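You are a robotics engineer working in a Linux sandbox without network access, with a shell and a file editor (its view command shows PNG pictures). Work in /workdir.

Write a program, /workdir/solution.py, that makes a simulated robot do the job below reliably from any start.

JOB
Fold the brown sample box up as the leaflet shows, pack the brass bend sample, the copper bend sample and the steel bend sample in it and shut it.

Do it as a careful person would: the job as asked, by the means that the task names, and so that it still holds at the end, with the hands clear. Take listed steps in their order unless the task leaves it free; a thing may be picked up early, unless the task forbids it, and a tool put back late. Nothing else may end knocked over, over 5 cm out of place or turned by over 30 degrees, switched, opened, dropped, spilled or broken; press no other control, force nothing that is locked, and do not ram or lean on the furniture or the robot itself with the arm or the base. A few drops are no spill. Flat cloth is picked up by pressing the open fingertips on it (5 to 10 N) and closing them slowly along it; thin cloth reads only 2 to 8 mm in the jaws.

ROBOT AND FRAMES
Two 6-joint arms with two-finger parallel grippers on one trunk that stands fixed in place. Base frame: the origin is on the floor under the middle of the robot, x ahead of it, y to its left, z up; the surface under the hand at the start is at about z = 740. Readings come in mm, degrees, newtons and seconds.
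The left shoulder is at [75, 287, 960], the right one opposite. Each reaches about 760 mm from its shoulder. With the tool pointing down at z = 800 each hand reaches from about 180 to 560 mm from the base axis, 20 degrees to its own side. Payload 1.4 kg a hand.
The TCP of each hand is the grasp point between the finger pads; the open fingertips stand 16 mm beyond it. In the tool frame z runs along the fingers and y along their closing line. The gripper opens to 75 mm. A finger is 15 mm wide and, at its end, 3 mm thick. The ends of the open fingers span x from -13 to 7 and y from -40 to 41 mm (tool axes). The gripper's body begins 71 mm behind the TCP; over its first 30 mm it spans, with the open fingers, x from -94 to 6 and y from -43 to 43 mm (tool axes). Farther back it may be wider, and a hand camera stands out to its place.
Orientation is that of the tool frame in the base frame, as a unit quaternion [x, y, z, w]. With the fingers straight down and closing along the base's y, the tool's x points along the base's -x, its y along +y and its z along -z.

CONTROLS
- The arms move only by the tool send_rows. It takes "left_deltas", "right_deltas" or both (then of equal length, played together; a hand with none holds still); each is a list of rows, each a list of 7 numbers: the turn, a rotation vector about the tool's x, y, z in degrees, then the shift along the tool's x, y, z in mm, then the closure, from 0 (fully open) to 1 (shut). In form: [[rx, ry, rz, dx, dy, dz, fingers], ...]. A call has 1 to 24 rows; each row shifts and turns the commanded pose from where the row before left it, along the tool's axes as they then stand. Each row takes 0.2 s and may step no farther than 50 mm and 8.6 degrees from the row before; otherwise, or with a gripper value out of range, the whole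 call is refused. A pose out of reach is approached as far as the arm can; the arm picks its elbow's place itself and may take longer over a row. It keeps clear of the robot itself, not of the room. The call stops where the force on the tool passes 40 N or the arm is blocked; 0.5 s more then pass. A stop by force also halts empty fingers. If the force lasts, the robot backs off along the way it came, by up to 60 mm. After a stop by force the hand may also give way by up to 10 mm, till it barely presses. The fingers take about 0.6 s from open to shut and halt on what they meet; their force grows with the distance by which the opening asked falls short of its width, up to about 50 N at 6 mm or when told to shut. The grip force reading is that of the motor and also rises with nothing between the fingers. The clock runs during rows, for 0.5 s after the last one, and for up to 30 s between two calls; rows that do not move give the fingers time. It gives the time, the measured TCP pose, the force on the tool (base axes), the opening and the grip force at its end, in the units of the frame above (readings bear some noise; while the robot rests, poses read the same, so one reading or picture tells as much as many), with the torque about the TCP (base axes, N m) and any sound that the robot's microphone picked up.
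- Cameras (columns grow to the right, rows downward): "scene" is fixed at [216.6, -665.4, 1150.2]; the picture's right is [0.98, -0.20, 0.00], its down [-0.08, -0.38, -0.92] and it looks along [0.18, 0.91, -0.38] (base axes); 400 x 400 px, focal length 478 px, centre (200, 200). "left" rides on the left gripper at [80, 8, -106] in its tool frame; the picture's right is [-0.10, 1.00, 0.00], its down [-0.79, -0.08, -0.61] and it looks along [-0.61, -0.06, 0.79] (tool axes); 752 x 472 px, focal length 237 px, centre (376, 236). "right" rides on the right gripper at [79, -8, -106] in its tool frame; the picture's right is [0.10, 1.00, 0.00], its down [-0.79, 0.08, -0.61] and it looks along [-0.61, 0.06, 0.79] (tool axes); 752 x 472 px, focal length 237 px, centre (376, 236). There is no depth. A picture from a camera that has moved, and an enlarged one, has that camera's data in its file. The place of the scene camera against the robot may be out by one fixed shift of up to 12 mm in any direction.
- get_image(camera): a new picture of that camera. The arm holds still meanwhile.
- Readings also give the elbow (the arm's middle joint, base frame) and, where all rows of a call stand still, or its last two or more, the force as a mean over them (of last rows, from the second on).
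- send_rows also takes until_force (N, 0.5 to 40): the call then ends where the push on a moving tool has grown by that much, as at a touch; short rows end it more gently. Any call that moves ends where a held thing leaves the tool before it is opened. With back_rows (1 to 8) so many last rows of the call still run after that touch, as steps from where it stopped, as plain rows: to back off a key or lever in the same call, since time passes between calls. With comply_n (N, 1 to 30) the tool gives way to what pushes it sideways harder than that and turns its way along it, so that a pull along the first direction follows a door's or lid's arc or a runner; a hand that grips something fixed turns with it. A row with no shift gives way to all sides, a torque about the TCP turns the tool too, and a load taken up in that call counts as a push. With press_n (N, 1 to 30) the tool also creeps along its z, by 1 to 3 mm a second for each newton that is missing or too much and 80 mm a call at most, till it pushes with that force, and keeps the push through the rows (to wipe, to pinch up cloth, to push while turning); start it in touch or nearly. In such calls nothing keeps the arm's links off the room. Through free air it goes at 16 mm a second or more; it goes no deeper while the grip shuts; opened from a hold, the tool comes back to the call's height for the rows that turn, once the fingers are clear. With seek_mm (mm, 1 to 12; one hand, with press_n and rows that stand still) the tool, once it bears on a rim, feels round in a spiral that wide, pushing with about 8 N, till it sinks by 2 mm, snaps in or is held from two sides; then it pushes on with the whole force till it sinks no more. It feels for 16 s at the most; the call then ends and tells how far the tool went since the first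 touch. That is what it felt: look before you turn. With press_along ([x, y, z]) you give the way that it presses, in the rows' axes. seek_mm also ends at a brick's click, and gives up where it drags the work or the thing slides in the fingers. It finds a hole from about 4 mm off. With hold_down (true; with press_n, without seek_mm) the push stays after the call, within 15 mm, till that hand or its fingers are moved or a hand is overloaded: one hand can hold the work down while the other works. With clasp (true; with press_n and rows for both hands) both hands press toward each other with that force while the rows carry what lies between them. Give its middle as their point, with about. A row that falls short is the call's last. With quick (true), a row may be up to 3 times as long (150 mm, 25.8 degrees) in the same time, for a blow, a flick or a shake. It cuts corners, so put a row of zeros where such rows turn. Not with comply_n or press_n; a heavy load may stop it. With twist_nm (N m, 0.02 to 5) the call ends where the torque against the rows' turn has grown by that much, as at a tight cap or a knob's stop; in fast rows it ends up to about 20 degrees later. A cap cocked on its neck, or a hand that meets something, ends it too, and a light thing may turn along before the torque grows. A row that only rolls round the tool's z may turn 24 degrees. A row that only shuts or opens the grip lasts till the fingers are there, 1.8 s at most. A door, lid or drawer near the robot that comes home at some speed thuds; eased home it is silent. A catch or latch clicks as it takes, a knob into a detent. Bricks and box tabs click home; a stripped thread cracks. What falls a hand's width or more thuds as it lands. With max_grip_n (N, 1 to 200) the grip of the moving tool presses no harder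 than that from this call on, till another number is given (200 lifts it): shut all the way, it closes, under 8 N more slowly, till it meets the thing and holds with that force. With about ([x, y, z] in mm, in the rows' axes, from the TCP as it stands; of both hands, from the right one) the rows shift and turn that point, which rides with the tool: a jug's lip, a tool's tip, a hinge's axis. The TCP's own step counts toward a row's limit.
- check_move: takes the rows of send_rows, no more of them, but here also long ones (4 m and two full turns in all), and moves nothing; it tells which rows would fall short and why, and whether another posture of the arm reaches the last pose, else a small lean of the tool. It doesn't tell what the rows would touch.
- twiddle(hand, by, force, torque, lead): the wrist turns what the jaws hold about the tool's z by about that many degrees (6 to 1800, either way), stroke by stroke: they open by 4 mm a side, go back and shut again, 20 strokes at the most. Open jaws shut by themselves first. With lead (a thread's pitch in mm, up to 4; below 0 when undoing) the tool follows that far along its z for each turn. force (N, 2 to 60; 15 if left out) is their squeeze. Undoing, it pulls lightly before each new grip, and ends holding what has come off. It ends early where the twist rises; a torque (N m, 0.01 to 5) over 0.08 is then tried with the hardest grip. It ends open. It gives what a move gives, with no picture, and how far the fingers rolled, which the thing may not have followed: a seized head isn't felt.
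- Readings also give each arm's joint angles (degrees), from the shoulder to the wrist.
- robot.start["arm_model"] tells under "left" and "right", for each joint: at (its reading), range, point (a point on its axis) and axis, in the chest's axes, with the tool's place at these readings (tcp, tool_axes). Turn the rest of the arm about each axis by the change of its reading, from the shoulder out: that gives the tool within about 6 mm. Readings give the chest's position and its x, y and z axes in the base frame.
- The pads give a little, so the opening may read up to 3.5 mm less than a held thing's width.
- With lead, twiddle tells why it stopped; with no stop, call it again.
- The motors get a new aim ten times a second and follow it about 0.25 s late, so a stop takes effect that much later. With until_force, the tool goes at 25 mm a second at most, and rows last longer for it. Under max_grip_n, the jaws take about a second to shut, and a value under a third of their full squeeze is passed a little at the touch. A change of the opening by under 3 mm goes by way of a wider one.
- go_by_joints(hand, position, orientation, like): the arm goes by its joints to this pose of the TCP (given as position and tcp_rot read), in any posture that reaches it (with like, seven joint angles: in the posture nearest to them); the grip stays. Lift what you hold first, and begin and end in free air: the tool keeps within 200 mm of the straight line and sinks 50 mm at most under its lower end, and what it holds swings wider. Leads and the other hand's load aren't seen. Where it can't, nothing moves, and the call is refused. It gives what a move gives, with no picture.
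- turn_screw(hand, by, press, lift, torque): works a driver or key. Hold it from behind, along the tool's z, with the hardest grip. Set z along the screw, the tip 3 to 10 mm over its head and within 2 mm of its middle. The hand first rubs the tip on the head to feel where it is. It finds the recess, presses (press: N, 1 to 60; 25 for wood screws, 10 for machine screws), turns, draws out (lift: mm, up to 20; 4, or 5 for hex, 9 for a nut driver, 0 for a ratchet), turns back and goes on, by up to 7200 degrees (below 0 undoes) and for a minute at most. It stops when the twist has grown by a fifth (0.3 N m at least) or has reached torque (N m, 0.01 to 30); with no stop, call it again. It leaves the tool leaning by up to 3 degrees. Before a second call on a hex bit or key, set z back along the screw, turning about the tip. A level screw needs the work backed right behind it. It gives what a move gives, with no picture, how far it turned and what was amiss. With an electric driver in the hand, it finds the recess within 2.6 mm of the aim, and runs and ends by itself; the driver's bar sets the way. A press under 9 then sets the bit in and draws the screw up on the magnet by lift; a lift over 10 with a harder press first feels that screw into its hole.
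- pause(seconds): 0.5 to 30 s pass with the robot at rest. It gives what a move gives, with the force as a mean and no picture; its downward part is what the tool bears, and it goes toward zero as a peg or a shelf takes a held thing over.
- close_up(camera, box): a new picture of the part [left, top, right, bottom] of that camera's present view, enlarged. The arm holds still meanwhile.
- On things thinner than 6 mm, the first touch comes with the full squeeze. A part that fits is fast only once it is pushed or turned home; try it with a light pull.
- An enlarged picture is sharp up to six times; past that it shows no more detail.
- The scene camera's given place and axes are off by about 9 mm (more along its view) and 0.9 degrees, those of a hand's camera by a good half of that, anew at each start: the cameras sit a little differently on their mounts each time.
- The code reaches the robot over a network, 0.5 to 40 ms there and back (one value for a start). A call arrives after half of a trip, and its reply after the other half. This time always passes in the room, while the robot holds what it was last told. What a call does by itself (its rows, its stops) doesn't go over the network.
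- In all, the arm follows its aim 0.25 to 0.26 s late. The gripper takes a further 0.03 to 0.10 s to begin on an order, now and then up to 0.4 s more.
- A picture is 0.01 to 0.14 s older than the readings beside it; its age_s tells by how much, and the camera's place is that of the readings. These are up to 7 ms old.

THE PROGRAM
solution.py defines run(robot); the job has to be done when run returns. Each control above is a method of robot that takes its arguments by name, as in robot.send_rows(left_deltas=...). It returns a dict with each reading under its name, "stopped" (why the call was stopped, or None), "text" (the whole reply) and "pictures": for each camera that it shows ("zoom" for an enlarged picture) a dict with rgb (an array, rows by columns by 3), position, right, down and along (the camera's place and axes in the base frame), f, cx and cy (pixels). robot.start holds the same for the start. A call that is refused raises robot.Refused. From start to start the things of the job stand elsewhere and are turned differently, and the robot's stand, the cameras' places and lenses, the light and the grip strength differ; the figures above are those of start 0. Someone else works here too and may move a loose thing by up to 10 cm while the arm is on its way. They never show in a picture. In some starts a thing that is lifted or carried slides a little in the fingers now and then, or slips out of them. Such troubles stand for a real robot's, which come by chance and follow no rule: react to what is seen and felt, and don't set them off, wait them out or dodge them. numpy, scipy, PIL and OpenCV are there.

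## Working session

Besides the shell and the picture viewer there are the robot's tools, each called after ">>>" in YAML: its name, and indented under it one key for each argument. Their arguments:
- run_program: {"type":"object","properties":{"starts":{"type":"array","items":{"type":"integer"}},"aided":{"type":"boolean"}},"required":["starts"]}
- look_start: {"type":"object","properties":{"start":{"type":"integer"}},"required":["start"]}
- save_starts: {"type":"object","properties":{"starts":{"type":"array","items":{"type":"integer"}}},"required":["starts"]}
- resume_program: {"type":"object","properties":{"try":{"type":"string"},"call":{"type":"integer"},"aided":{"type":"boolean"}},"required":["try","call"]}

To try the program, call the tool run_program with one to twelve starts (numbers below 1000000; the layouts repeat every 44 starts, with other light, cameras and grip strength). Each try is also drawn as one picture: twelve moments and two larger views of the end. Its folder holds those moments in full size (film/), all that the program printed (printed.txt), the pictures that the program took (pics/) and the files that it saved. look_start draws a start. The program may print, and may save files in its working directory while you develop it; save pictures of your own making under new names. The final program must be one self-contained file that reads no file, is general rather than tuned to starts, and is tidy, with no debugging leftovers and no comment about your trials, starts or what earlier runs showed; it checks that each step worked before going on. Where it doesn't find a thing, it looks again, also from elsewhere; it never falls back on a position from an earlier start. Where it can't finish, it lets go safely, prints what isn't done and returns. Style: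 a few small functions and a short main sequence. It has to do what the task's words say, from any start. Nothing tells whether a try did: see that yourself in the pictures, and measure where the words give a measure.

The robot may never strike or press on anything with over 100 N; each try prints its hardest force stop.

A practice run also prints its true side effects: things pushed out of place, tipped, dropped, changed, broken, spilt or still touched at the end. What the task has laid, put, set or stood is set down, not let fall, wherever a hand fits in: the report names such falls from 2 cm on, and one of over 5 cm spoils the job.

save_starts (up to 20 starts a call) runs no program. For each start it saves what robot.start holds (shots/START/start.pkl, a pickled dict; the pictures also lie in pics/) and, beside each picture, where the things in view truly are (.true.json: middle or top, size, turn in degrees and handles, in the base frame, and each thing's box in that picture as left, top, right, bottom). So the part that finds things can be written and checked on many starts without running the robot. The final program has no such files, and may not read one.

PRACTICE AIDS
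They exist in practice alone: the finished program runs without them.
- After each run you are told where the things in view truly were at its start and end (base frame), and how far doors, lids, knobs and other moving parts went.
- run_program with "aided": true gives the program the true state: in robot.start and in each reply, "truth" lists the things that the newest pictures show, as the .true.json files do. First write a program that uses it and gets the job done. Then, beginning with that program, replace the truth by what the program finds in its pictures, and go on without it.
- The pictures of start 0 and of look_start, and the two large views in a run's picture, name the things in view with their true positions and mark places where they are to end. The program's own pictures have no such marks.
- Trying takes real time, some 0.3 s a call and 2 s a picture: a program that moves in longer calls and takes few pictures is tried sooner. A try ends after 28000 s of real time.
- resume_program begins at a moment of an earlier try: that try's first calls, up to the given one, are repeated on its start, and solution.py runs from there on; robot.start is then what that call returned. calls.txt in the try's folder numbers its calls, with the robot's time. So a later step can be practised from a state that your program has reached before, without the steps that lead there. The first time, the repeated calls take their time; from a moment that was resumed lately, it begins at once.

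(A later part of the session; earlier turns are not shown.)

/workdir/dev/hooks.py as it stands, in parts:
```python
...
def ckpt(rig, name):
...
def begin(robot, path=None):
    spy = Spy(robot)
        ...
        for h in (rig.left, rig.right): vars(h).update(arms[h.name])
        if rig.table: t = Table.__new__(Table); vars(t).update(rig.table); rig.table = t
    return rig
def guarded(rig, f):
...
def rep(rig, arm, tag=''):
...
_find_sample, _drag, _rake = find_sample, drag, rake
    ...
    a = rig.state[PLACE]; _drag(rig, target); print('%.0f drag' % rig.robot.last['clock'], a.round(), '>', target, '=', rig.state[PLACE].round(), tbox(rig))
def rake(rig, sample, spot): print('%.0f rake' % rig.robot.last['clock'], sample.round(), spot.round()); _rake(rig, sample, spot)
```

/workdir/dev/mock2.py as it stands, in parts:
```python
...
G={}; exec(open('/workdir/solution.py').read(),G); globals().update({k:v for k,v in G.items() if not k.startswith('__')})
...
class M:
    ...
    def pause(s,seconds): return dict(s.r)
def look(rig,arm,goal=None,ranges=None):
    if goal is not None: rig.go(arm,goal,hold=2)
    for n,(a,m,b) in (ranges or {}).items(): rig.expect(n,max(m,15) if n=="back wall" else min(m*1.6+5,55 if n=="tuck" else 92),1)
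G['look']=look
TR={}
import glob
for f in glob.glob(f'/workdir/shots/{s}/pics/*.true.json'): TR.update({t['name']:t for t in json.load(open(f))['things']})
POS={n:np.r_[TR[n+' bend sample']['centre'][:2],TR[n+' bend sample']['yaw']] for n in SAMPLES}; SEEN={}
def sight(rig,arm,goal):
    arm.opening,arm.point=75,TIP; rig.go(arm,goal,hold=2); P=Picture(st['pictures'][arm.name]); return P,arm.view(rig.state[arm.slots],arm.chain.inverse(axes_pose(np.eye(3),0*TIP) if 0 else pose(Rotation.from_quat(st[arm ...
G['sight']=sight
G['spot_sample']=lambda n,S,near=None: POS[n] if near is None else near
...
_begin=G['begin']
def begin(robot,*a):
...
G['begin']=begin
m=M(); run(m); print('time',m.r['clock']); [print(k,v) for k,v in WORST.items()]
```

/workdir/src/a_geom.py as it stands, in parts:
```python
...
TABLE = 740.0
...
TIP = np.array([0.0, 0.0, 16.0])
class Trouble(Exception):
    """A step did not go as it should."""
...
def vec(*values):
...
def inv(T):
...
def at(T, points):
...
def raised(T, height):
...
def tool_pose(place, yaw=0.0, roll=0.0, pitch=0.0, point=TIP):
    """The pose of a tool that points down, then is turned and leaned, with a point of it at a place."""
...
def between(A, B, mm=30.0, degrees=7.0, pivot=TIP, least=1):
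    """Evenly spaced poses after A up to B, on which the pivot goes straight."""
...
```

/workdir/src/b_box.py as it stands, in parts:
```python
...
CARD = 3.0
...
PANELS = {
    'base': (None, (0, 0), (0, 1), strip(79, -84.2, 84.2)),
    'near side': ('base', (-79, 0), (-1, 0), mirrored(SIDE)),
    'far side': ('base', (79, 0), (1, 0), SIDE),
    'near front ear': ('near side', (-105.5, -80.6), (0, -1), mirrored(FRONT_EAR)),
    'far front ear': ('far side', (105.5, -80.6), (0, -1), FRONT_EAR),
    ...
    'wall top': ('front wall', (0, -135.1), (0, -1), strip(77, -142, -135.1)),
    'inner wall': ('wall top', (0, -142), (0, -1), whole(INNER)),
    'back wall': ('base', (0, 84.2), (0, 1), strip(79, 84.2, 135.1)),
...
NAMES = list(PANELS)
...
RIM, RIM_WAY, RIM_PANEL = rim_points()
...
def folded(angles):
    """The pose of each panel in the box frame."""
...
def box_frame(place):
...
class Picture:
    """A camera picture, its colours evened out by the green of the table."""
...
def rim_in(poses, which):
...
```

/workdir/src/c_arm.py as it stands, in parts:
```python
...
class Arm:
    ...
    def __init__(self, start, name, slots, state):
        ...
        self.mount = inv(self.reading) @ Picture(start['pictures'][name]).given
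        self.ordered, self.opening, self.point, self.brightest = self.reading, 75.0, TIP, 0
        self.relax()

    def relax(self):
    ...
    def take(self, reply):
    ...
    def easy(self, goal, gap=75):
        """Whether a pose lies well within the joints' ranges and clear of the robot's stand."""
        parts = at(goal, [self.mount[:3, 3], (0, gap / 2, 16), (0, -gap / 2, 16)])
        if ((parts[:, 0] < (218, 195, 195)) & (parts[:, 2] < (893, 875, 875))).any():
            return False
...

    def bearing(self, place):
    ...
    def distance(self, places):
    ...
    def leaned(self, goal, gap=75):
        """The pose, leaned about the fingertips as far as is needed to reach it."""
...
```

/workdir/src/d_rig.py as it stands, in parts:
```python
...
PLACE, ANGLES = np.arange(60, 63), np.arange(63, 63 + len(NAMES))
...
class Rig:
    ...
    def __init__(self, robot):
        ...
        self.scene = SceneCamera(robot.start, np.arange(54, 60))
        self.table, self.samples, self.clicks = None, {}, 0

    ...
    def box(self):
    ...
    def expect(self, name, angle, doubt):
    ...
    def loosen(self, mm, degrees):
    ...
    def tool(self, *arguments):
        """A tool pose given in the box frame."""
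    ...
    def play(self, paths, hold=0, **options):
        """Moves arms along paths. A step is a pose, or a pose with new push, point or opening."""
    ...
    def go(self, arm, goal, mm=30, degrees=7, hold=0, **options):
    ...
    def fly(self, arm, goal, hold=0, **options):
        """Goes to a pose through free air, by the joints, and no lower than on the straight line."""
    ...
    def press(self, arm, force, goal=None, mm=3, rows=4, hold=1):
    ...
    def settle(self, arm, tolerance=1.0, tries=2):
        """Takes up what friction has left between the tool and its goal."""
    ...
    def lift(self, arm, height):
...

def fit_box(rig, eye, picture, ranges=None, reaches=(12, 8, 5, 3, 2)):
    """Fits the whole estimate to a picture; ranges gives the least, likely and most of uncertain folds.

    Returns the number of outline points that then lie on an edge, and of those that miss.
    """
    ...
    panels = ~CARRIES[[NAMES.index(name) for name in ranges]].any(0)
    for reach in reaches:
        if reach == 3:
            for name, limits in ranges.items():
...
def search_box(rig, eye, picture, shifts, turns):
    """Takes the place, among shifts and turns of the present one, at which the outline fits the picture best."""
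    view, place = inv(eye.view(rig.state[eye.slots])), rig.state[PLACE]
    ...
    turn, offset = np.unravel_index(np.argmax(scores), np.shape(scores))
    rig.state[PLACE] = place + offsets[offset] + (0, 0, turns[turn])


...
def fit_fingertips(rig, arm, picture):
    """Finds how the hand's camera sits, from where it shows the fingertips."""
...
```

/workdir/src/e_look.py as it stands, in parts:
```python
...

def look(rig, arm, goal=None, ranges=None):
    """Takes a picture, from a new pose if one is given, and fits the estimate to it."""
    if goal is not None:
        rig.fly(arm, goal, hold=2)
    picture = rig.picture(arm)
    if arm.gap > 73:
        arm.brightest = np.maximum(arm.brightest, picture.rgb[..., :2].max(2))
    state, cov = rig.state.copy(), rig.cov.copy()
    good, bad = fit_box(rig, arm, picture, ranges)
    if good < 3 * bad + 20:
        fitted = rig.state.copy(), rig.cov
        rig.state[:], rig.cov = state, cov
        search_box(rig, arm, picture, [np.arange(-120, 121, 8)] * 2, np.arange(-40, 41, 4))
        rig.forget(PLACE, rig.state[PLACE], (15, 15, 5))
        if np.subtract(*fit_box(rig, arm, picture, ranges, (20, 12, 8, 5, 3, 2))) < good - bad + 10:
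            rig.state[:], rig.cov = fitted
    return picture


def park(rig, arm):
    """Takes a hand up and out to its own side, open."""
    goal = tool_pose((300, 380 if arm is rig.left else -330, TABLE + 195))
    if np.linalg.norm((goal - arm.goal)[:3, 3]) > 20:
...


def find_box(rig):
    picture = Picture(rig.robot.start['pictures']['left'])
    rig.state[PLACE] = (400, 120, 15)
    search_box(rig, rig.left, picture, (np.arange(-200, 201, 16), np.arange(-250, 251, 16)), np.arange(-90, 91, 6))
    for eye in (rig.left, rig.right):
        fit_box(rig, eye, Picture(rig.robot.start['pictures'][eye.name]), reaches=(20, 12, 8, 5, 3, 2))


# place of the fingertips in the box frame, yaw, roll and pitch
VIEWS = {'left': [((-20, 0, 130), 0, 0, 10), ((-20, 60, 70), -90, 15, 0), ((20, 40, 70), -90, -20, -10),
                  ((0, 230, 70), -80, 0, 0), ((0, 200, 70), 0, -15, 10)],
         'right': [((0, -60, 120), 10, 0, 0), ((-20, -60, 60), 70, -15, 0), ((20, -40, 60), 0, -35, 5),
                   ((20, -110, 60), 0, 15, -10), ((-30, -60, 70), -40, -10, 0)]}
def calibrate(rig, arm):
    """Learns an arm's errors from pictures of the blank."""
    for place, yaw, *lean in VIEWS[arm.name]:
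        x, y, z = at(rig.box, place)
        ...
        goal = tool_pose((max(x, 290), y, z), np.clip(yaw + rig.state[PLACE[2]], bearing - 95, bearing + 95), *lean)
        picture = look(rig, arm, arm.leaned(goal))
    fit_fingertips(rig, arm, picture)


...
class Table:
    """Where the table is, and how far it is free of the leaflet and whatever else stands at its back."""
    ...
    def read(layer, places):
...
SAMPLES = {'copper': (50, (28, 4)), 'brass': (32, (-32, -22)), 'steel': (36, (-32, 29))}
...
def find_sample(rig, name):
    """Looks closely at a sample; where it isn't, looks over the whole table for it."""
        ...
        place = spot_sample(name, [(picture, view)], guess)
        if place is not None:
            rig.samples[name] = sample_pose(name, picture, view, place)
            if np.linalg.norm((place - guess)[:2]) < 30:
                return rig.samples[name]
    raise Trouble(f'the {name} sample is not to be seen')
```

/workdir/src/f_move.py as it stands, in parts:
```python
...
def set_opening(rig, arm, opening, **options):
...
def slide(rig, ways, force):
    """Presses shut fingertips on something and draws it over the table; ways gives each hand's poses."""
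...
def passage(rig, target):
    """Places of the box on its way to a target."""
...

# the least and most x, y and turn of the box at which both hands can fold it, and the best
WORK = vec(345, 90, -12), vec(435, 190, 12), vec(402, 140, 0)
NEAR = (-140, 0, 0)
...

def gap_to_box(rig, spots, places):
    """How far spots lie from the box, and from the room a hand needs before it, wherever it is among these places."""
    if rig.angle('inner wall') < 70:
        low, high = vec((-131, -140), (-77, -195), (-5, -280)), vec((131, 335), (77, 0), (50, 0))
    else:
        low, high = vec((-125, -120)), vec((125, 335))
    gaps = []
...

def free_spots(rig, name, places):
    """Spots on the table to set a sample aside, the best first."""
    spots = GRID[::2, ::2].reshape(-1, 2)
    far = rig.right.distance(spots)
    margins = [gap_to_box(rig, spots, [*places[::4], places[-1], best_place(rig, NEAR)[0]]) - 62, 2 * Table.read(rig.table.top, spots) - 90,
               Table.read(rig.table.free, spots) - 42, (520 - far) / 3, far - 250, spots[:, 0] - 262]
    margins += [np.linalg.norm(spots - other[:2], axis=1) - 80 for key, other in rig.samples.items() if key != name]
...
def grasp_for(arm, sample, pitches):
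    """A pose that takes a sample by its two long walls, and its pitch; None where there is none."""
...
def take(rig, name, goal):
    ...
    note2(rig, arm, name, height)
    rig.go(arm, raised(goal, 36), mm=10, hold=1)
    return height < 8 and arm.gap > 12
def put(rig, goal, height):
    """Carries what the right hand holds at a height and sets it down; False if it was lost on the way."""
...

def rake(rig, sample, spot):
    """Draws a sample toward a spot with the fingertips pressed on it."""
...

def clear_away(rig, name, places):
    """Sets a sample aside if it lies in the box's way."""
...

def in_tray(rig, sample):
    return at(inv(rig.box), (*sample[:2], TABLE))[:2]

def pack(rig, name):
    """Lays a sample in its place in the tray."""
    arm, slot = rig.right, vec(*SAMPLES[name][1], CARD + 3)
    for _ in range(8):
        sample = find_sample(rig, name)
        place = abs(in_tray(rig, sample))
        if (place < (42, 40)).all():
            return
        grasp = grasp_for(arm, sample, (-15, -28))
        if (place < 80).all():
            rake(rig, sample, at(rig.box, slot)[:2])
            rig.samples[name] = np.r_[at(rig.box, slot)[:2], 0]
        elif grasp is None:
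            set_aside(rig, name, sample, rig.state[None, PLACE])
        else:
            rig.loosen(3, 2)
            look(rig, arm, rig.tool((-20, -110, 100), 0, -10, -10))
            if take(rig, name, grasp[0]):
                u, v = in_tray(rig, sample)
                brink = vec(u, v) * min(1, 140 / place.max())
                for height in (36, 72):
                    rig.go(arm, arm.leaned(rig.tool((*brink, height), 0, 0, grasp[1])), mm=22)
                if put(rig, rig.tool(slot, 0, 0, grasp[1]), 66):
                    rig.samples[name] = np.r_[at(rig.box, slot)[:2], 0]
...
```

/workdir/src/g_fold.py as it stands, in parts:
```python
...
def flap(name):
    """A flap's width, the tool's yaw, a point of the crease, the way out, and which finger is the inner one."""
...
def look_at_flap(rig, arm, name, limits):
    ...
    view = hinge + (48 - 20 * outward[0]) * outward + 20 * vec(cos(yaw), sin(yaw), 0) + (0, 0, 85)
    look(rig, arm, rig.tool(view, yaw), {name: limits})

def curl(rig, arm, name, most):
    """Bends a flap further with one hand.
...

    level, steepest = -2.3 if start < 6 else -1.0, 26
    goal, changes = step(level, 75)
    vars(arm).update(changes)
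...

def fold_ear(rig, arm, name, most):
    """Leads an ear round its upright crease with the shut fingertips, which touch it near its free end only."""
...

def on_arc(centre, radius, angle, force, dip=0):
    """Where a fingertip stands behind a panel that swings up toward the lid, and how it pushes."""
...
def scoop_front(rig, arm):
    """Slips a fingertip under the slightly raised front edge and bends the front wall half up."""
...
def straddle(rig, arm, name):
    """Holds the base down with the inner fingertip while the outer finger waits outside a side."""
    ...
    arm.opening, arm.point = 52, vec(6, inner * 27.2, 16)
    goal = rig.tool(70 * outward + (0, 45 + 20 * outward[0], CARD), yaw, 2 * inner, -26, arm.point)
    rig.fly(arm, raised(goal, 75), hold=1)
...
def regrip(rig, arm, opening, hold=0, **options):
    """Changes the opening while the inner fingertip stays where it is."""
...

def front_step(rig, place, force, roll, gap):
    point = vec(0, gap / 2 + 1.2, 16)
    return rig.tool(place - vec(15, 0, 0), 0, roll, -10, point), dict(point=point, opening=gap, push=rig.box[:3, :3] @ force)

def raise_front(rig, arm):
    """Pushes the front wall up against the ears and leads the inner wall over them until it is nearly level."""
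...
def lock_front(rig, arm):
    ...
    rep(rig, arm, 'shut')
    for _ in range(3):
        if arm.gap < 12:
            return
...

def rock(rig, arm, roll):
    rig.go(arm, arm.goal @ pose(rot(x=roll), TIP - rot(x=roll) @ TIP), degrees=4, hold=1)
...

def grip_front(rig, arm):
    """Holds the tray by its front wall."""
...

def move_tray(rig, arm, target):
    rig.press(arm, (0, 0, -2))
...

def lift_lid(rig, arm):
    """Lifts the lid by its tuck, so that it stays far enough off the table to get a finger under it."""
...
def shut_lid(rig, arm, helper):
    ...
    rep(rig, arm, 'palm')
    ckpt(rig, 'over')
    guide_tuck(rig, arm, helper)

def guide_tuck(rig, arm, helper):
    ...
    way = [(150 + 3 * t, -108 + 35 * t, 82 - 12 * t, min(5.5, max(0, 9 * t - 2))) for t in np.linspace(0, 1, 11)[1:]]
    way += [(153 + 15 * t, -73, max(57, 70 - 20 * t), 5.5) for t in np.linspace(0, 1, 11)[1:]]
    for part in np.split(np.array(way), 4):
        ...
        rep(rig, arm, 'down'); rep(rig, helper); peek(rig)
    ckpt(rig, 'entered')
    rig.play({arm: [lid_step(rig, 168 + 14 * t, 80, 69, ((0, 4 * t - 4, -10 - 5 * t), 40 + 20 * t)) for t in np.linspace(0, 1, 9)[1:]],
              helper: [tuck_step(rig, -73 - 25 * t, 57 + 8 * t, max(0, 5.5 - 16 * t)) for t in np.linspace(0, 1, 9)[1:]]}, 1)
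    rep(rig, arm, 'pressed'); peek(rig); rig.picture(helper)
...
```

View /tmp/m.png

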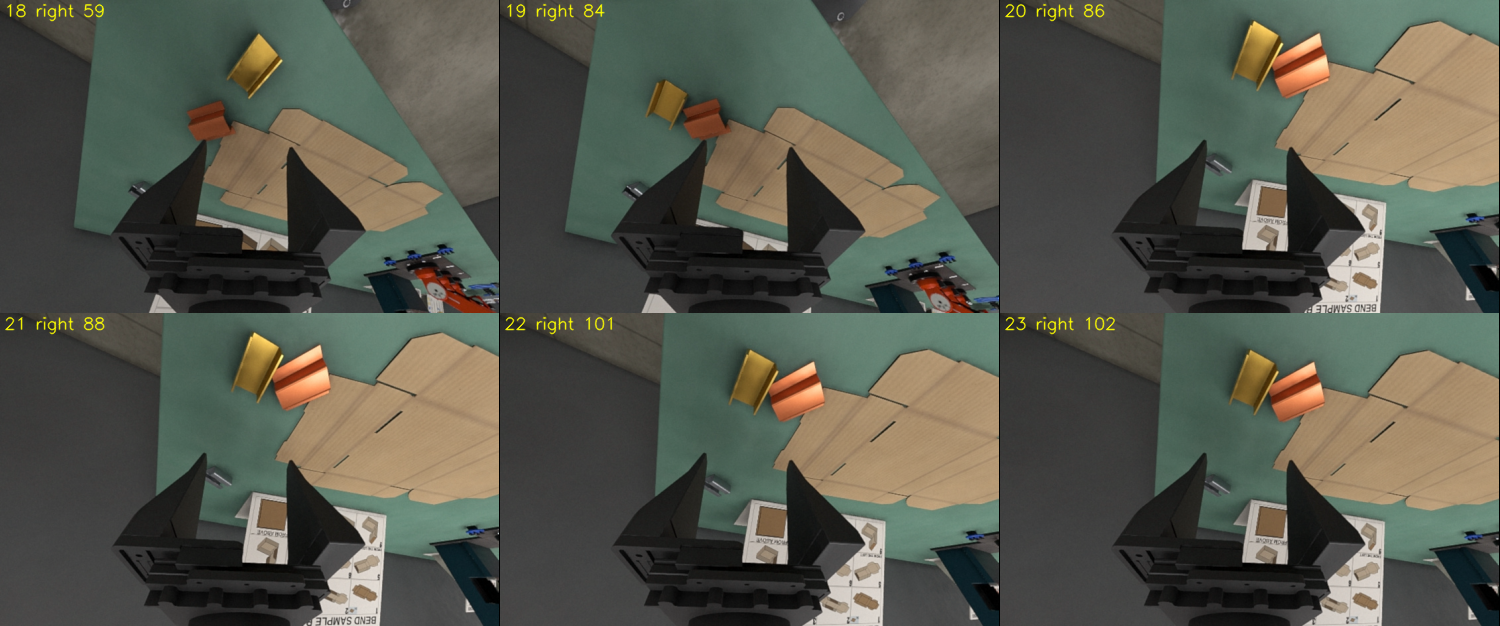

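```bash
cd /workdir; python3 - <<'E'
import re
def edit(p,*pairs):
    s=open(p).read()
    for a,b in zip(pairs[::2],pairs[1::2]):
        assert a in s,(p,a[:60]); s=s.replace(a,b)
    open(p,'w').write(s)
def between_(p,a,b,new):
    s=open(p).read(); i=s.index(a); j=s.index(b,i) if b else len(s); open(p,'w').write(s[:i]+new+s[j:])
edit('src/d_rig.py','def fit_box(rig, eye, picture, ranges=None, reaches=(12, 8, 5, 3, 2)):','def fit_box(rig, eye, picture, ranges=None, place=None):',
"""    Returns the number""","""    The fit sets out from the place of the box, if one is given. Returns the number""",
"""    for reach in reaches:
""","""    if place is not None:
        rig.state[PLACE] = place
    for reach in (12, 8, 5, 3, 2) if place is None else (20, 12, 8, 5, 3, 2):
""",
'"""Takes the place, among','"""The place, among',"    rig.state[PLACE] = place + offsets[offset]","    return place + offsets[offset]")
between_('src/e_look.py','def look(','def park','''def look(rig, arm, goal=None, ranges=None):
    """Takes a picture, from a new pose if one is given, and fits the estimate to it; None if the box isn't seen."""
    if goal is not None:
        rig.fly(arm, goal, hold=2)
    picture = rig.picture(arm)
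    if arm.gap > 73:
        arm.brightest = np.maximum(arm.brightest, picture.rgb[..., :2].max(2))
    before = rig.state.copy(), rig.cov.copy()
    good, bad = fit_box(rig, arm, picture, ranges)
    if good > 3 * bad + 20:
        return picture
    fits = [(15, before), (good - bad + 10, (rig.state.copy(), rig.cov))]
    rig.state[:], rig.cov = before[0], before[1].copy()
    place = search_box(rig, arm, picture, [np.arange(-120, 121, 8)] * 2, np.arange(-40, 41, 4))
    rig.loosen(*(40, 10) if arm.calibrated else (0, 0))
    good, bad = fit_box(rig, arm, picture, ranges, place)
    _, best = max(fits + [(good - bad, (rig.state.copy(), rig.cov))], key=lambda fit: fit[0])
    rig.state[:], rig.cov = best
    return None if best is before else picture


''')
between_('src/e_look.py','def find_box','# place of the f','''def find_box(rig):
    picture = Picture(rig.robot.start['pictures']['left'])
    rig.state[PLACE] = (400, 120, 15)
    rig.state[PLACE] = search_box(rig, rig.left, picture, (np.arange(-200, 201, 16), np.arange(-250, 251, 16)), np.arange(-90, 91, 6))
    fit_box(rig, rig.left, picture, place=rig.state[PLACE])


''')
edit('src/e_look.py',"""        picture = look(rig, arm, arm.leaned(goal))
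    fit_fingertips(rig, arm, picture)
""","""        picture = look(rig, arm, arm.leaned(goal)) or picture
    if picture is None:
        raise Trouble('the box is not to be seen')
    fit_fingertips(rig, arm, picture)
    arm.calibrated = True
""","""    for place, yaw, *lean in VIEWS""","""    picture = None
    for place, yaw, *lean in VIEWS""")
edit('src/c_arm.py',"self.brightest = self.reading, 75.0, TIP, 0\n","self.brightest = self.reading, 75.0, TIP, 0\n        self.calibrated = False\n".replace("self.brightest = self.reading","self.brightest = self.reading"),
"(0, -gap / 2, 16)])","(0, -gap / 2, 16), (-94, 30, -80), (-94, -30, -80)])","(218, 195, 195)","(218, 195, 195, 195, 195)","(893, 875, 875)","(893, 875, 875, 875, 875)")
p='src/f_move.py'
between_(p,'def rake(','def in_tray','''def rake(rig, name, spot):
    """Draws a sample toward a spot with the fingertips pressed on it."""
    arm, sample = rig.right, rig.samples[name][:2]
    way = (spot - sample) / max(1, np.linalg.norm(spot - sample) / 120)
    start = vec(*(sample - 4 * way / np.linalg.norm(way)), TABLE + 12)
    for turn in (70, 45, 20, -70):
        with contextlib.suppress(Trouble):
            first, last = (arm.leaned(tool_pose(place, arm.bearing(start) + turn), 0) for place in (start, start + (*way, 0)))
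            break
    else:
        raise Trouble(f'the {name} sample is out of reach')
    slide(rig, {arm: [first] + between(first, last, 7, 3, least=2)}, 5)
    rig.samples[name][:2] += way


def set_aside(rig, name, places):
    """Takes a sample to a free spot, or draws it toward one if it can't be taken."""
    arm, spots = rig.right, free_spots(rig, name, places)
    grasp = grasp_for(arm, rig.samples[name], (-15, -28, 0, 20))
    if grasp is None:
        rake(rig, name, spots[0])
    elif take(rig, name, grasp[0]):
        goals = (tool_pose((*spot, TABLE + 3), yaw, 0, grasp[1]) for spot in spots for yaw in (arm.bearing(spot), 80))
        goal = next((goal for goal in goals if arm.easy(goal) and arm.easy(raised(goal, 45))), grasp[0])
        if put(rig, goal, 45):
            rig.samples[name][:2] = at(goal, TIP)[:2]
    elif np.linalg.norm(rig.samples[name] - find_sample(rig, name)) < 15:
        rake(rig, name, spots[0])


def clear_away(rig, name, places):
    """Sets a sample aside if it lies in the box's way."""
    if name in rig.samples and gap_to_box(rig, rig.samples[name], places) > 42:
        return
    for _ in range(7):
        if gap_to_box(rig, find_sample(rig, name), places) > 38:
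            return
        set_aside(rig, name, places)
    raise Trouble(f'the {name} sample stays in the way')


''')
between_(p,'def pack(',None,'''def pack(rig, name):
    """Lays a sample in its place in the tray."""
    arm, slot = rig.right, vec(*SAMPLES[name][1], CARD + 3)
    for _ in range(8):
        sample = find_sample(rig, name)
        place = in_tray(rig, sample)
        if (abs(place) < (43, 42)).all():
            return
        grasp = grasp_for(arm, sample, (-15, -28))
        if (abs(place) < 80).all():
            rake(rig, name, at(rig.box, slot * 0.7)[:2])
        elif grasp is None:
            set_aside(rig, name, rig.state[None, PLACE])
        elif take(rig, name, grasp[0]):
            brink = place * min(1, 140 / abs(place).max())
            for height in (48, 78):
                rig.go(arm, arm.leaned(rig.tool((*brink, height), 0, 0, grasp[1])), mm=22)
            if put(rig, rig.tool(slot, 0, 0, grasp[1]), 72):
                sample[:2] = at(rig.box, slot)[:2]
        elif np.linalg.norm(sample - find_sample(rig, name)) < 15:
            rake(rig, name, free_spots(rig, name, rig.state[None, PLACE])[0])
    raise Trouble(f'the {name} sample is not packed')
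''')
edit(p,"raised(goal, 36), mm=10","raised(goal, 45), mm=10","vec((-125, -120)), vec((125, 335))","vec((-100, -110)), vec((100, 335))")
between_(p,'# the least and most','def gap_to_box','''def look_at_front(rig, ranges=None):
    rig.right.opening, rig.right.point = 75, TIP
    rig.loosen(3, 2)
    look(rig, rig.right, rig.tool((-30, -140, 100), 0, -10, -10), ranges)


def grip_front(rig):
    """Holds the tray by its front wall."""
    arm = rig.right
    arm.opening, arm.point = 35, TIP
    goal = rig.tool((-15, -80.7, 27), 0, 0, -10)
    rig.fly(arm, raised(goal, 50))
    rig.go(arm, goal, mm=12, hold=1)
    rig.settle(arm)
    set_opening(rig, arm, 0, max_grip_n=30)
    if not 6 < arm.gap < 16:
        raise Trouble('the front wall is not in the hand')


def let_go(rig, arm):
    rig.press(arm, np.zeros(3), hold=0)
    set_opening(rig, arm, 30)
    rig.lift(arm, 55)


def tow(rig, target):
    """Slides the tray by its front wall."""
    arm = rig.right
    park(rig, rig.left)
    look_at_front(rig)
    grip_front(rig)
    rig.go(arm, box_frame(target) @ inv(rig.box) @ arm.goal, mm=10, degrees=2, hold=1)
    rig.settle(arm, 2)
    rig.state[PLACE] = target
    rig.loosen(6, 4)
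    let_go(rig, arm)
    look_at_front(rig)


# the least and the most x, y and turn of the box at which the hands can do a part of the job, and the best
FOR_SIDES = vec(345, 90, -12), vec(435, 200, 12), vec(402, 140, 0)
FOR_FRONT = vec(372, 100, -8), vec(425, 170, 10), vec(402, 140, 0)
FOR_PACKING = vec(365, 0, -8), vec(420, 90, 8), vec(395, 60, 0)
FOR_FLAPS = vec(345, 0, -8), vec(425, 90, 14), vec(395, 25, 0)
FOR_LID = vec(375, 5, -4), vec(410, 40, 4), vec(392, 22, 0)


def is_flat(rig):
    return rig.angle('inner wall') < 70


def room(rig, places, bounds, finger):
    """By how many mm the box at each place, and a finger beside it, keep within what is allowed."""
    rim = rim_in(folded(rig.state[ANGLES]), np.arange(0, len(RIM), 10))
    points = np.array([[-64, -70, 0], [-64, 230, 0], [0, -205 if is_flat(rig) else -70, 0], finger, *rim])
    spots = places[:, :1] + 1j * places[:, 1:2] + np.exp(1j * np.radians(places[:, 2:])) * (points[:, 0] + 1j * points[:, 1])
    spots = np.stack([spots.real, spots.imag], -1)
    margins = [Table.read(rig.table.top, spots[:, :3]), Table.read(rig.table.free, spots[:, 3:]) - 4, spots[:, 3:4, 0] - 247,
               (places - bounds[0]) * (1, 1, 2.5), (bounds[1] - places) * (1, 1, 2.5)]
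    return np.hstack(margins).min(1)


def best_place(rig, bounds, finger=(0, 0, 0)):
    places = np.stack(np.meshgrid(*map(np.arange, bounds[0], bounds[1] + 1, (4, 10, 2))), -1).reshape(-1, 3)
    margins = room(rig, places, bounds, finger)
    best = (np.minimum(margins, 14) - 0.05 * np.linalg.norm((places - bounds[2]) * (1, 0.5, 3), axis=1)).argmax()
    return places[best], margins[best]


def arrange(rig, bounds, finger=(0, 0, 0)):
    """Moves the box, if need be, to where there is room to work on it; tells whether it did."""
    for moves in range(6):
        target, margin = best_place(rig, bounds, finger)
        if room(rig, rig.state[None, PLACE], bounds, finger)[0] >= min(0, margin - 6 - moves):
            return moves > 0
        clear_way(rig, passage(rig, target))
        (drag if is_flat(rig) else tow)(rig, target)
    raise Trouble('the box does not go where there is room for it')


''')
edit(p,"    if rig.angle('inner wall') < 70:\n        low","    if is_flat(rig):\n        low",
"[*places[::4], places[-1], best_place(rig, NEAR)[0]]) - 62","places) - 62",
"    far = rig.right.distance(spots)\n","    far = rig.right.distance(spots)\n    places = [*places[::4], places[-1], best_place(rig, FOR_FRONT)[0] if is_flat(rig) else places[-1]]\n")
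between_(p,'def clear_away','def in_tray','''def clear_way(rig, places):
    """Sets aside the samples that lie in the way of the box at these places, the nearest first."""
    for name in sorted(rig.samples, key=lambda name: rig.right.distance(rig.samples[name])):
        if name not in rig.packed and gap_to_box(rig, rig.samples[name], places) < 42:
            for _ in range(7):
                if gap_to_box(rig, find_sample(rig, name), places) > 38:
                    break
                set_aside(rig, name, places)
            else:
                raise Trouble(f'the {name} sample stays in the way')


''')
edit(p,"""(43, 42)).all():
            return
""","""(43, 42)).all():
            rig.packed.add(name)
            return
""")
edit('src/d_rig.py',"self.table, self.samples, self.clicks = None, {}, 0","self.table, self.samples, self.packed, self.clicks = None, {}, set(), 0")
p='src/g_fold.py'
s=open(p).read()
for n in ('grip_front','let_go','move_tray'): s=re.sub(r'\ndef %s\(.*?\n\n\n'%n,'\n',s,count=1,flags=re.S)
i=s.index('def lift_lid'); open('src/h_lid.py','w').write('\n\n# ---------------------------------------------------------------- shutting\n\n'+s[i:]); open(p,'w').write(s[:i].rstrip()+'\n')
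edit(p,"-1.0, 26\n","-1.0, 32 if name == 'inner wall' else 26\n")
between_(p,'def fold_ear','def on_arc','''def bend(rig, name, enough, most, bounds):
    """Curls a flap with the left hand until it stays bent far enough."""
    width, _, hinge, outward, _ = flap(name)
    for passes in range(8):
        if arrange(rig, bounds, hinge + (width + 9) * outward) or passes == 0:
            park(rig, rig.right)
            look_at_flap(rig, rig.left, name, (0, rig.angle(name), 100))
        if rig.angle(name) >= enough:
            return
        curl(rig, rig.left, name, most)
    raise Trouble(f'the {name} does not stay bent')


def raise_sides(rig):
    bend(rig, 'inner wall', 10, 0, FOR_SIDES)
    for name in ('far side', 'near side'):
        bend(rig, name, 62, 145, FOR_SIDES)


def fold_ear(rig, arm, name, most):
    """Leads an ear round its upright crease with the shut fingertips, which touch it near its free end only."""
    k, (_, (u, v), _, _) = NAMES.index(name), PANELS[name]
    arm.opening, arm.point = 0, TIP

    def step(angle, force):
        angles = rig.state[ANGLES]
        angles[k] = angle
        T = folded(angles)[k]
        goal = rig.tool(at(T, (np.sign(u) * 109, v + np.sign(v) * 47, -6)), -90 * np.sign(v), 0, -30 if v > 0 else -40)
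        return goal, dict(push=rig.box[:3, :3] @ T[:3, 2] * force)

    start = min(rig.angle(name), 40) - 25
    goal = step(start, 0)[0]
    rig.fly(arm, raised(goal, 55), max_grip_n=20)
    rig.go(arm, goal, mm=12)
    rig.play({arm: [step(angle, 2) for angle in np.linspace(start, most, 21)[1:]]}, 1)
    rep(rig, arm, 'ear')
    rig.play({arm: [step(angle, 0) for angle in np.linspace(most, 45, 9)[1:]]})
    rig.lift(arm, 55)
    rig.expect(name, 0.5 * most, 5)


def fold_front_ears(rig):
    """Folds each front ear in with the right hand while the left one holds its side upright."""
    arrange(rig, FOR_FRONT)
    clear_way(rig, rig.state[None, PLACE])
    for side in ('far side', 'near side'):
        ear = side.replace('side', 'front ear')
        park(rig, rig.right)
        look_at_flap(rig, rig.left, side, (40, 70, 95))
        straddle(rig, rig.left, side)
        stand(rig, side)
        for _ in range(3):
            look_at_front(rig, {ear: (0, rig.angle(ear), 100)})
            if rig.angle(ear) > 55:
                break
            fold_ear(rig, rig.right, ear, 155)
        else:
            raise Trouble(f'the {ear} does not stay in')
        regrip(rig, rig.left, 52)
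        rig.expect(side, 73, 5)
        if side == 'far side':
            park(rig, rig.right)
            rig.lift(rig.left, 75)


''')
edit(p,"(0, 45 + 20 * outward[0], CARD), yaw, 2 * inner, -26","(0, 62, CARD), yaw, 2 * inner, -30","def front_step",'''def stand(rig, side):
    regrip(rig, rig.left, 6, 3, max_grip_n=10)
    rig.expect(side, 88, 2)
    rep(rig, rig.left, 'stood')


def front_step''')
between_(p,"    for _ in range(3):\n        if arm.gap < 12",'def rock','''    clicks = rig.clicks
    for _ in range(3):
        if arm.gap > 12:
            rock(rig, arm, -16)
            rock(rig, arm, 16)
        if arm.gap < 12:
            rock(rig, arm, 13)
            rock(rig, arm, -13)
            if rig.clicks > clicks:
                return


''')
open(p,'a').write('''

def roll_front(rig):
    """Raises the front wall and rolls the inner wall over the ears, while the left hand stands up the sides."""
    left, right = rig.left, rig.right
    for _ in range(3):
        look_at_front(rig, {'front wall': (0, rig.angle('front wall'), 60)})
        if rig.angle('front wall') > 17:
            break
        scoop_front(rig, right)
        rig.expect('front wall', 30, 8)
    else:
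        raise Trouble('the front wall does not come up')
    ckpt(rig, 'scooped')
    raise_front(rig, right)
    stand(rig, 'near side')
    level_front(rig, right)
    regrip(rig, left, 52)
    rig.lift(left, 75)
    straddle(rig, left, 'far side')
    stand(rig, 'far side')
    lock_front(rig, right)
    let_go(rig, right)
    park(rig, right)
    regrip(rig, left, 52)
    rig.lift(left, 75)
    for name, angle in (('near front ear', 90), ('far front ear', 90), ('front wall', 90), ('wall top', 85), ('inner wall', 95)):
        rig.expect(name, angle, 1.5)
    rig.loosen(8, 4)
    left.opening, left.point = 75, TIP
    look(rig, left, rig.tool((0, 60, 110), -90, 0, 10), {side: (60, 89, 92) for side in ('near side', 'far side')})
    rep(rig, left, 'rolled %.0f %.0f' % (rig.angle('near side'), rig.angle('far side')))


def fold_back_ears(rig):
    left = rig.left
    arrange(rig, FOR_PACKING)
    park(rig, left)
    look_at_front(rig)
    grip_front(rig)
    rig.press(rig.right, (0, 0, -6))
    for ear in ('near back ear', 'far back ear'):
        for _ in range(3):
            left.opening = 75
            rig.loosen(3, 2)
            look(rig, left, rig.tool((0, 200, 110), -90, 0, -15), {ear: (0, rig.angle(ear), 100)})
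            if rig.angle(ear) > 70:
                break
            fold_ear(rig, left, ear, 185)
        else:
            raise Trouble(f'the {ear} does not stay in')
    let_go(rig, rig.right)


def pack_samples(rig):
    arrange(rig, FOR_PACKING)
    park(rig, rig.left)
    for name in SAMPLES:
        look_at_front(rig)
        pack(rig, name)
''')
p='src/h_lid.py'
edit(p,"def lift_lid",'''def crease_lid(rig):
    """Bends the wings square, and the tuck less far, so that it will press on the front wall and hold the lid shut."""
    for name, enough, most in (('far wing', 85, 182), ('near wing', 85, 182), ('tuck', 45, 110)):
        bend(rig, name, enough, most, FOR_FLAPS)


def lift_lid''',"    ckpt(rig, 'over')\n","","    ckpt(rig, 'entered')\n","","max(57, 70 - 20 * t), 5.5)","max(61, 70 - 20 * t), 5.5 - 1.5 * t)","168 + 14 * t","168 + 13 * t","57 + 8 * t, max(0, 5.5 - 16 * t)","61 + 6 * t, max(0, 4 - 16 * t)")
open(p,'a').write('''

def shut_box(rig):
    left, right = rig.left, rig.right
    arrange(rig, FOR_LID)
    park(rig, left)
    look_at_front(rig)
    grip_front(rig)
    rig.press(right, (0, 0, -6))
    rig.loosen(3, 2)
    look(rig, left, rig.tool((-30, 250, 110)))
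    lift_lid(rig, left)
    left.opening = 75
    look(rig, left, rig.tool((-60, 230, 200), 0, 0, 10), {'back wall': (10, 20, 45)})
    let_go(rig, right)
    look_at_front(rig)
    ckpt(rig, 'lifted')
    shut_lid(rig, left, right)
    park(rig, left)
    park(rig, right)
''')
edit('dev/hooks.py',"def rake(rig, sample, spot): print('%.0f rake' % rig.robot.last['clock'], sample.round(), spot.round()); _rake(rig, sample, spot)",
"""def rake(rig, name, spot): print('%.0f rake' % rig.robot.last['clock'], name, rig.samples[name].round(), spot.round()); _rake(rig, name, spot)
_tow = tow
def tow(rig, target):
    a = rig.state[PLACE]; _tow(rig, target); print('%.0f tow' % rig.robot.last['clock'], a.round(), '>', target, '=', rig.state[PLACE].round())
STEPS = [survey, raise_sides, fold_front_ears, roll_front, fold_back_ears, pack_samples, crease_lid, shut_box]
def steps(first, last):
    def job(rig):
        angles(rig)
        for step in STEPS[first:last + 1]: step(rig); ckpt(rig, step.__name__)
    return job""","        if rig.table: t =","        for h in (rig.left, rig.right): h.calibrated = True\n        if rig.table: t =")
edit('dev/mock2.py',"""def look(rig,arm,goal=None,ranges=None):
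    if goal is not None: rig.go(arm,goal,hold=2)
    for n,(a,m,b) in (ranges or {}).items(): rig.expect(n,max(m,15) if n=="back wall" else min(m*1.6+5,55 if n=="tuck" else 92),1)
""","""def look(rig,arm,goal=None,ranges=None):
    if goal is not None: rig.fly(arm,goal,hold=2)
    for n,(a,m,b) in (ranges or {}).items(): rig.expect(n,max(m,15) if n=="back wall" else m if 'ear' in n or n=='front wall' or m<3 or m==89 else min(m*1.4+5,55 if n=="tuck" else 73 if 'side' in n else 92),1)
    return 1
_grip=G['grip_front']
def grip_front(rig):
    try: _grip(rig)
    except Trouble as e:
        if 'not in' not in str(e): raise
G['grip_front']=grip_front
""","m=M(); run(m); print('time',m.r['clock']); [print(k,v) for k,v in WORST.items()]","""m=M()
if len(sys.argv)>2: exec(open(sys.argv[2]).read())
else: run(m); print('time',m.r['clock']); [print(k,v) for k,v in WORST.items()]""")
E
cat > dev/y2.py <<'E'
def run(robot): guarded(begin(robot), steps(0, 7))
E
cat > dev/scan.py <<'E'
# mock2.py S dev/scan.py : joint/arm/body margins of each step over box places
import io,contextlib,re
G['arrange']=lambda *a,**k:False; G['clear_way']=lambda *a:None
def pk(rig,n):
    g=rig.tool((*SAMPLES[n][1],6),0,0,-15); rig.fly(rig.right,raised(g,72)); rig.go(rig.right,g); rig.go(rig.right,raised(g,72))
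G['pack']=pk
def one(k,place):
    global m
    m=M(); rig=_begin(m); rig.state[PLACE]=place; WORST.clear()
    A={2:{'inner wall':12,'near side':73,'far side':73},4:{n:90 for n in NAMES[1:] if 'front' in n or 'side' in n or n in('wall top','inner wall')},5:{'near back ear':90,'far back ear':90},7:{'near wing':90,'far wing':90,'tuck':55}}
    for j in A:
        if j<=k:
            for n,a in A[j].items(): rig.expect(n,a,1)
    G['park'](rig,rig.left); G['park'](rig,rig.right); WORST.clear()
    try:
        for j in ([2,3] if k==2 else [k]): G['STEPS'][j](rig)
    except Trouble as e: WORST['X'+str(e)[4:9]+' '+__import__('traceback').extract_tb(e.__traceback__)[2].name]=0
    W={}
    for key,v in WORST.items():
        w=key.split(' '); kk=w[0].split('>')[-1][:9]+':'+''.join(x[:2] if x[0] in 'Ja' else x[0] for x in w[1:]) if key[0]!='X' else key
        if v<(4 if ' J' in key else 8): W[kk]=min(W.get(kk,99),v)
    print(k,place,*['%s=%d'%kv for kv in W.items()])
for k,P in eval(sys.argv[3]):
    for p in P: one(k,p)
E
sh dev/mk2 y2; time python3 dev/mock2.py 13 dev/scan.py "[(1,[(345,90,-12),(345,200,12),(435,90,12),(435,200,-12),(390,200,0)]),(2,[(372,100,-8),(372,170,10),(425,100,10),(425,170,-8),(402,140,0),(400,200,0)]),(4,[(365,0,-8),(365,90,8),(420,90,-8),(395,60,0)]),(5,[(420,90,-8),(420,90,8),(400,120,0),(365,0,8)]),(6,[(380,0,-8),(410,90,14),(425,90,-8),(395,25,0)]),(7,[(375,5,-4),(375,40,4),(410,40,4),(410,5,-4),(392,22,0),(392,70,0)])]" 2>&1 | cut -c1-220
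```

```text
Traceback (most recent call last):
  File "/workdir/dev/mock2.py", line 70, in <module>
    if len(sys.argv)>2: exec(open(sys.argv[2]).read())
                             ~~~~^^^^^^^^^^^^^
FileNotFoundError: [Errno 2] No such file or directory: 'dev/scan.py'
real	0m0.310s
user	0m0.459s
sys	0m0.054s
```

```bash
cd /workdir; cat > dev/sc <<'E'
cd /workdir; python3 dev/mock2.py 13 /workdir/dev/scan.py "$1" 2>&1 | cut -c1-230
E
time sh dev/sc "[(1,[(345,90,-12),(345,200,12),(435,90,12),(435,200,-12),(390,200,0)]),(2,[(372,100,-8),(372,170,10),(425,100,10),(425,170,-8),(402,140,0),(400,200,0)]),(4,[(365,0,-8),(365,90,8),(420,90,-8),(395,60,0)]),(5,[(420,90,-8),(420,90,8),(400,120,0),(365,0,8)]),(6,[(380,0,-8),(410,90,14),(425,90,-8),(395,25,0)]),(7,[(375,5,-4),(375,40,4),(410,40,4),(410,5,-4),(392,22,0),(392,70,0)])]"
```

```text
1 (345, 90, -12) look:bl=-20 curl:bl=-20
1 (345, 200, 12) look:bl=-11 curl:bl=-11
1 (435, 90, 12) Xleft  bend=0
1 (435, 200, -12)
1 (390, 200, 0)
2 (372, 100, -8)
2 (372, 170, 10) Xright lock_front=0
2 (425, 100, 10) Xleft  look_at_flap=0
2 (425, 170, -8) Xright lock_front=0
2 (402, 140, 0) Xright lock_front=0
2 (400, 200, 0) Xright lock_front=0
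4 (365, 0, -8)
4 (365, 90, 8)
4 (420, 90, -8)
4 (395, 60, 0)
5 (420, 90, -8) Xright pk=0
5 (420, 90, 8) Xright pk=0
5 (400, 120, 0) Xright pk=0
5 (365, 0, 8)
6 (380, 0, -8) Xnear  bend=0
6 (410, 90, 14) look:bl=7 curl:bl=6 Xnear  bend=0
6 (425, 90, -8) Xnear  bend=0
6 (395, 25, 0) Xnear  bend=0
7 (375, 5, -4)
7 (375, 40, 4)
7 (410, 40, 4)
7 (410, 5, -4) look:J4l=2 let_go:J4l=2 set_openi:J4l=2 shut_lid:J4l=2
7 (392, 22, 0)
7 (392, 70, 0)
real	0m26.828s
user	0m26.863s
sys	0m0.132s
```

```bash
cd /workdir; sed -i "s/m if 'ear' in n/m if ' ear' in n/" dev/mock2.py; sed -i "s/place - vec(15, 0, 0), 0, roll, -10/place - vec(25, 0, 0), 0, roll, -20/" src/g_fold.py; sed -i "s/vec((-100, -110)), vec((100, 335))/vec((-88, -105)), vec((88, 335))/; s/(-15, -28, 0, 20)/(-20, -30, 0, 20)/; s/(-15, -28))/(-20, -28))/; s/rig.tool((-15, -80.7, 27), 0, 0, -10)/rig.tool((-15, -80.7, 27), 0, 0, -20)/" src/f_move.py; sed -i "s/0,0,-15); rig.fly/0,0,-20); rig.fly/" dev/scan.py; sh dev/mk2 y2
sh dev/sc "[(1,[(420,100,8),(420,100,-8),(420,120,12),(400,90,12),(390,90,-12),(360,100,10)]),(2,[(372,100,-8),(372,150,10),(415,100,10),(420,120,8),(420,120,-8),(420,140,8),(402,140,0),(402,155,8),(402,155,-8),(402,170,0)]),(4,[(420,150,8),(420,150,-8)]),(5,[(420,30,-8),(420,30,8),(420,60,0),(395,60,8),(395,80,0),(395,100,0)]),(6,[(380,0,-8),(410,90,14),(425,90,-8),(395,25,0),(425,0,14),(425,0,-8)])]"
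```

```text
1 (420, 100, 8) Xleft  bend=0
1 (420, 100, -8) Xleft  bend=0
1 (420, 120, 12) Xleft  bend=0
1 (400, 90, 12) Xleft  bend=0
1 (390, 90, -12) Xleft  bend=0
1 (360, 100, 10) Xleft  bend=0
2 (372, 100, -8) raise_fro:br=-4 regrip:br=0 level_fro:br=1 roll_fron:br=0 straddle:br=0 lock_fron:br=-1
2 (372, 150, 10)
2 (415, 100, 10) Xleft  look_at_flap=0
2 (420, 120, 8) Xleft  look_at_flap=0
2 (420, 120, -8) look:J4l=3 Xleft  straddle=0
2 (420, 140, 8) Xright fold_ear=0
2 (402, 140, 0)
2 (402, 155, 8)
2 (402, 155, -8)
2 (402, 170, 0)
4 (420, 150, 8)
4 (420, 150, -8)
5 (420, 30, -8)
5 (420, 30, 8)
5 (420, 60, 0)
5 (395, 60, 8)
5 (395, 80, 0)
5 (395, 100, 0)
6 (380, 0, -8)
6 (410, 90, 14) look:bl=7 curl:bl=6
6 (425, 90, -8)
6 (395, 25, 0)
6 (425, 0, 14)
6 (425, 0, -8) look:J4l=2
```

```bash
cd /workdir; python3 - <<'E'
exec(open('/dev/stdin').read()) if 0 else None
s=open('src/f_move.py').read(); i=s.index('FOR_SIDES ='); j=s.index('def is_flat')
s=s[:i]+'''FOR_SIDES = vec(350, 125, -8), vec(416, 200, 12), vec(400, 150, 0)
FOR_FRONT = vec(380, 120, -8), vec(416, 168, 10), vec(400, 150, 0)
FOR_PACKING = vec(365, 0, -8), vec(420, 85, 8), vec(395, 40, 0)
FOR_FLAPS = vec(345, 5, -6), vec(425, 90, 14), vec(395, 40, 0)
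FOR_LID = vec(375, 10, -4), vec(412, 65, 4), vec(395, 40, 0)


'''+s[j:]; open('src/f_move.py','w').write(s)
s=open('src/g_fold.py').read(); s=s.replace("look(rig, arm, rig.tool(view, yaw), {name: limits})","look(rig, arm, arm.leaned(rig.tool(view, yaw)), {name: limits})"); open('src/g_fold.py','w').write(s)
E
cat > dev/ed.py <<'E'
import re
def edit(p,*pairs):
    p='/workdir/'+p; s=open(p).read()
    for a,b in zip(pairs[::2],pairs[1::2]):
        assert a in s,(p,a[:60]); s=s.replace(a,b)
    open(p,'w').write(s)
def swap(p,a,b,new):
    p='/workdir/'+p; s=open(p).read(); i=s.index(a); j=s.index(b,i) if b else len(s); open(p,'w').write(s[:i]+new+s[j:])
E
sh dev/mk2 y2; sh dev/sc "[(1,[(416,125,12),(416,125,-8),(416,140,-8),(400,125,-8),(400,125,12),(416,200,12)]),(2,[(380,120,-8),(380,168,10),(416,120,10),(416,120,-8),(416,168,-8),(416,168,10),(410,155,0),(410,150,6)]),(5,[(420,85,8),(420,85,-8)]),(7,[(412,65,4),(375,65,-4),(375,65,4),(412,10,-4)])]"
```

```text
1 (416, 125, 12) Xleft  bend=0
1 (416, 125, -8)
1 (416, 140, -8)
1 (400, 125, -8)
1 (400, 125, 12) Xleft  bend=0
1 (416, 200, 12)
2 (380, 120, -8) raise_fro:br=4 lock_fron:br=6
2 (380, 168, 10)
2 (416, 120, 10) Xright fold_ear=0
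2 (416, 120, -8)
2 (416, 168, -8) Xright lock_front=0
2 (416, 168, 10) Xright fold_ear=0
2 (410, 155, 0)
2 (410, 150, 6)
5 (420, 85, 8)
5 (420, 85, -8)
7 (412, 65, 4)
7 (375, 65, -4) shut_lid:J4l=3
7 (375, 65, 4)
7 (412, 10, -4) look:J4l=2 let_go:J4l=2 set_openi:J4l=2 shut_lid:J4l=2
```

```bash
cd /workdir; python3 - <<'E'
exec(open('dev/ed.py').read())
edit('src/f_move.py','vec(416, 200, 12)','vec(412, 200, 12)','vec(416, 168, 10)','vec(413, 162, 10)')
edit('src/g_fold.py',"-90 * np.sign(v), 0, -30 if v > 0 else -40)","*((-90, 0, -30) if v > 0 else (85 - rig.state[PLACE[2]], 0, -40)))")
edit('src/b_box.py',"'inner wall': ('wall top', (0, -142)","'inner wall': ('wall top', (-18, -142)")
E
echo "def run(robot): guarded(begin(robot), steps(0, 3))" > dev/y2.py; sh dev/mk2 y2;  sh dev/sc "[(1,[(412,125,12),(400,125,12),(412,135,6)]),(2,[(413,120,10),(413,162,-8),(413,162,10)])]"
```

```text
1 (412, 125, 12) Xleft  bend=0
1 (400, 125, 12) curl:J4l=1
1 (412, 135, 6)
2 (413, 120, 10)
2 (413, 162, -8) Xright lock_front=0
2 (413, 162, 10)
```

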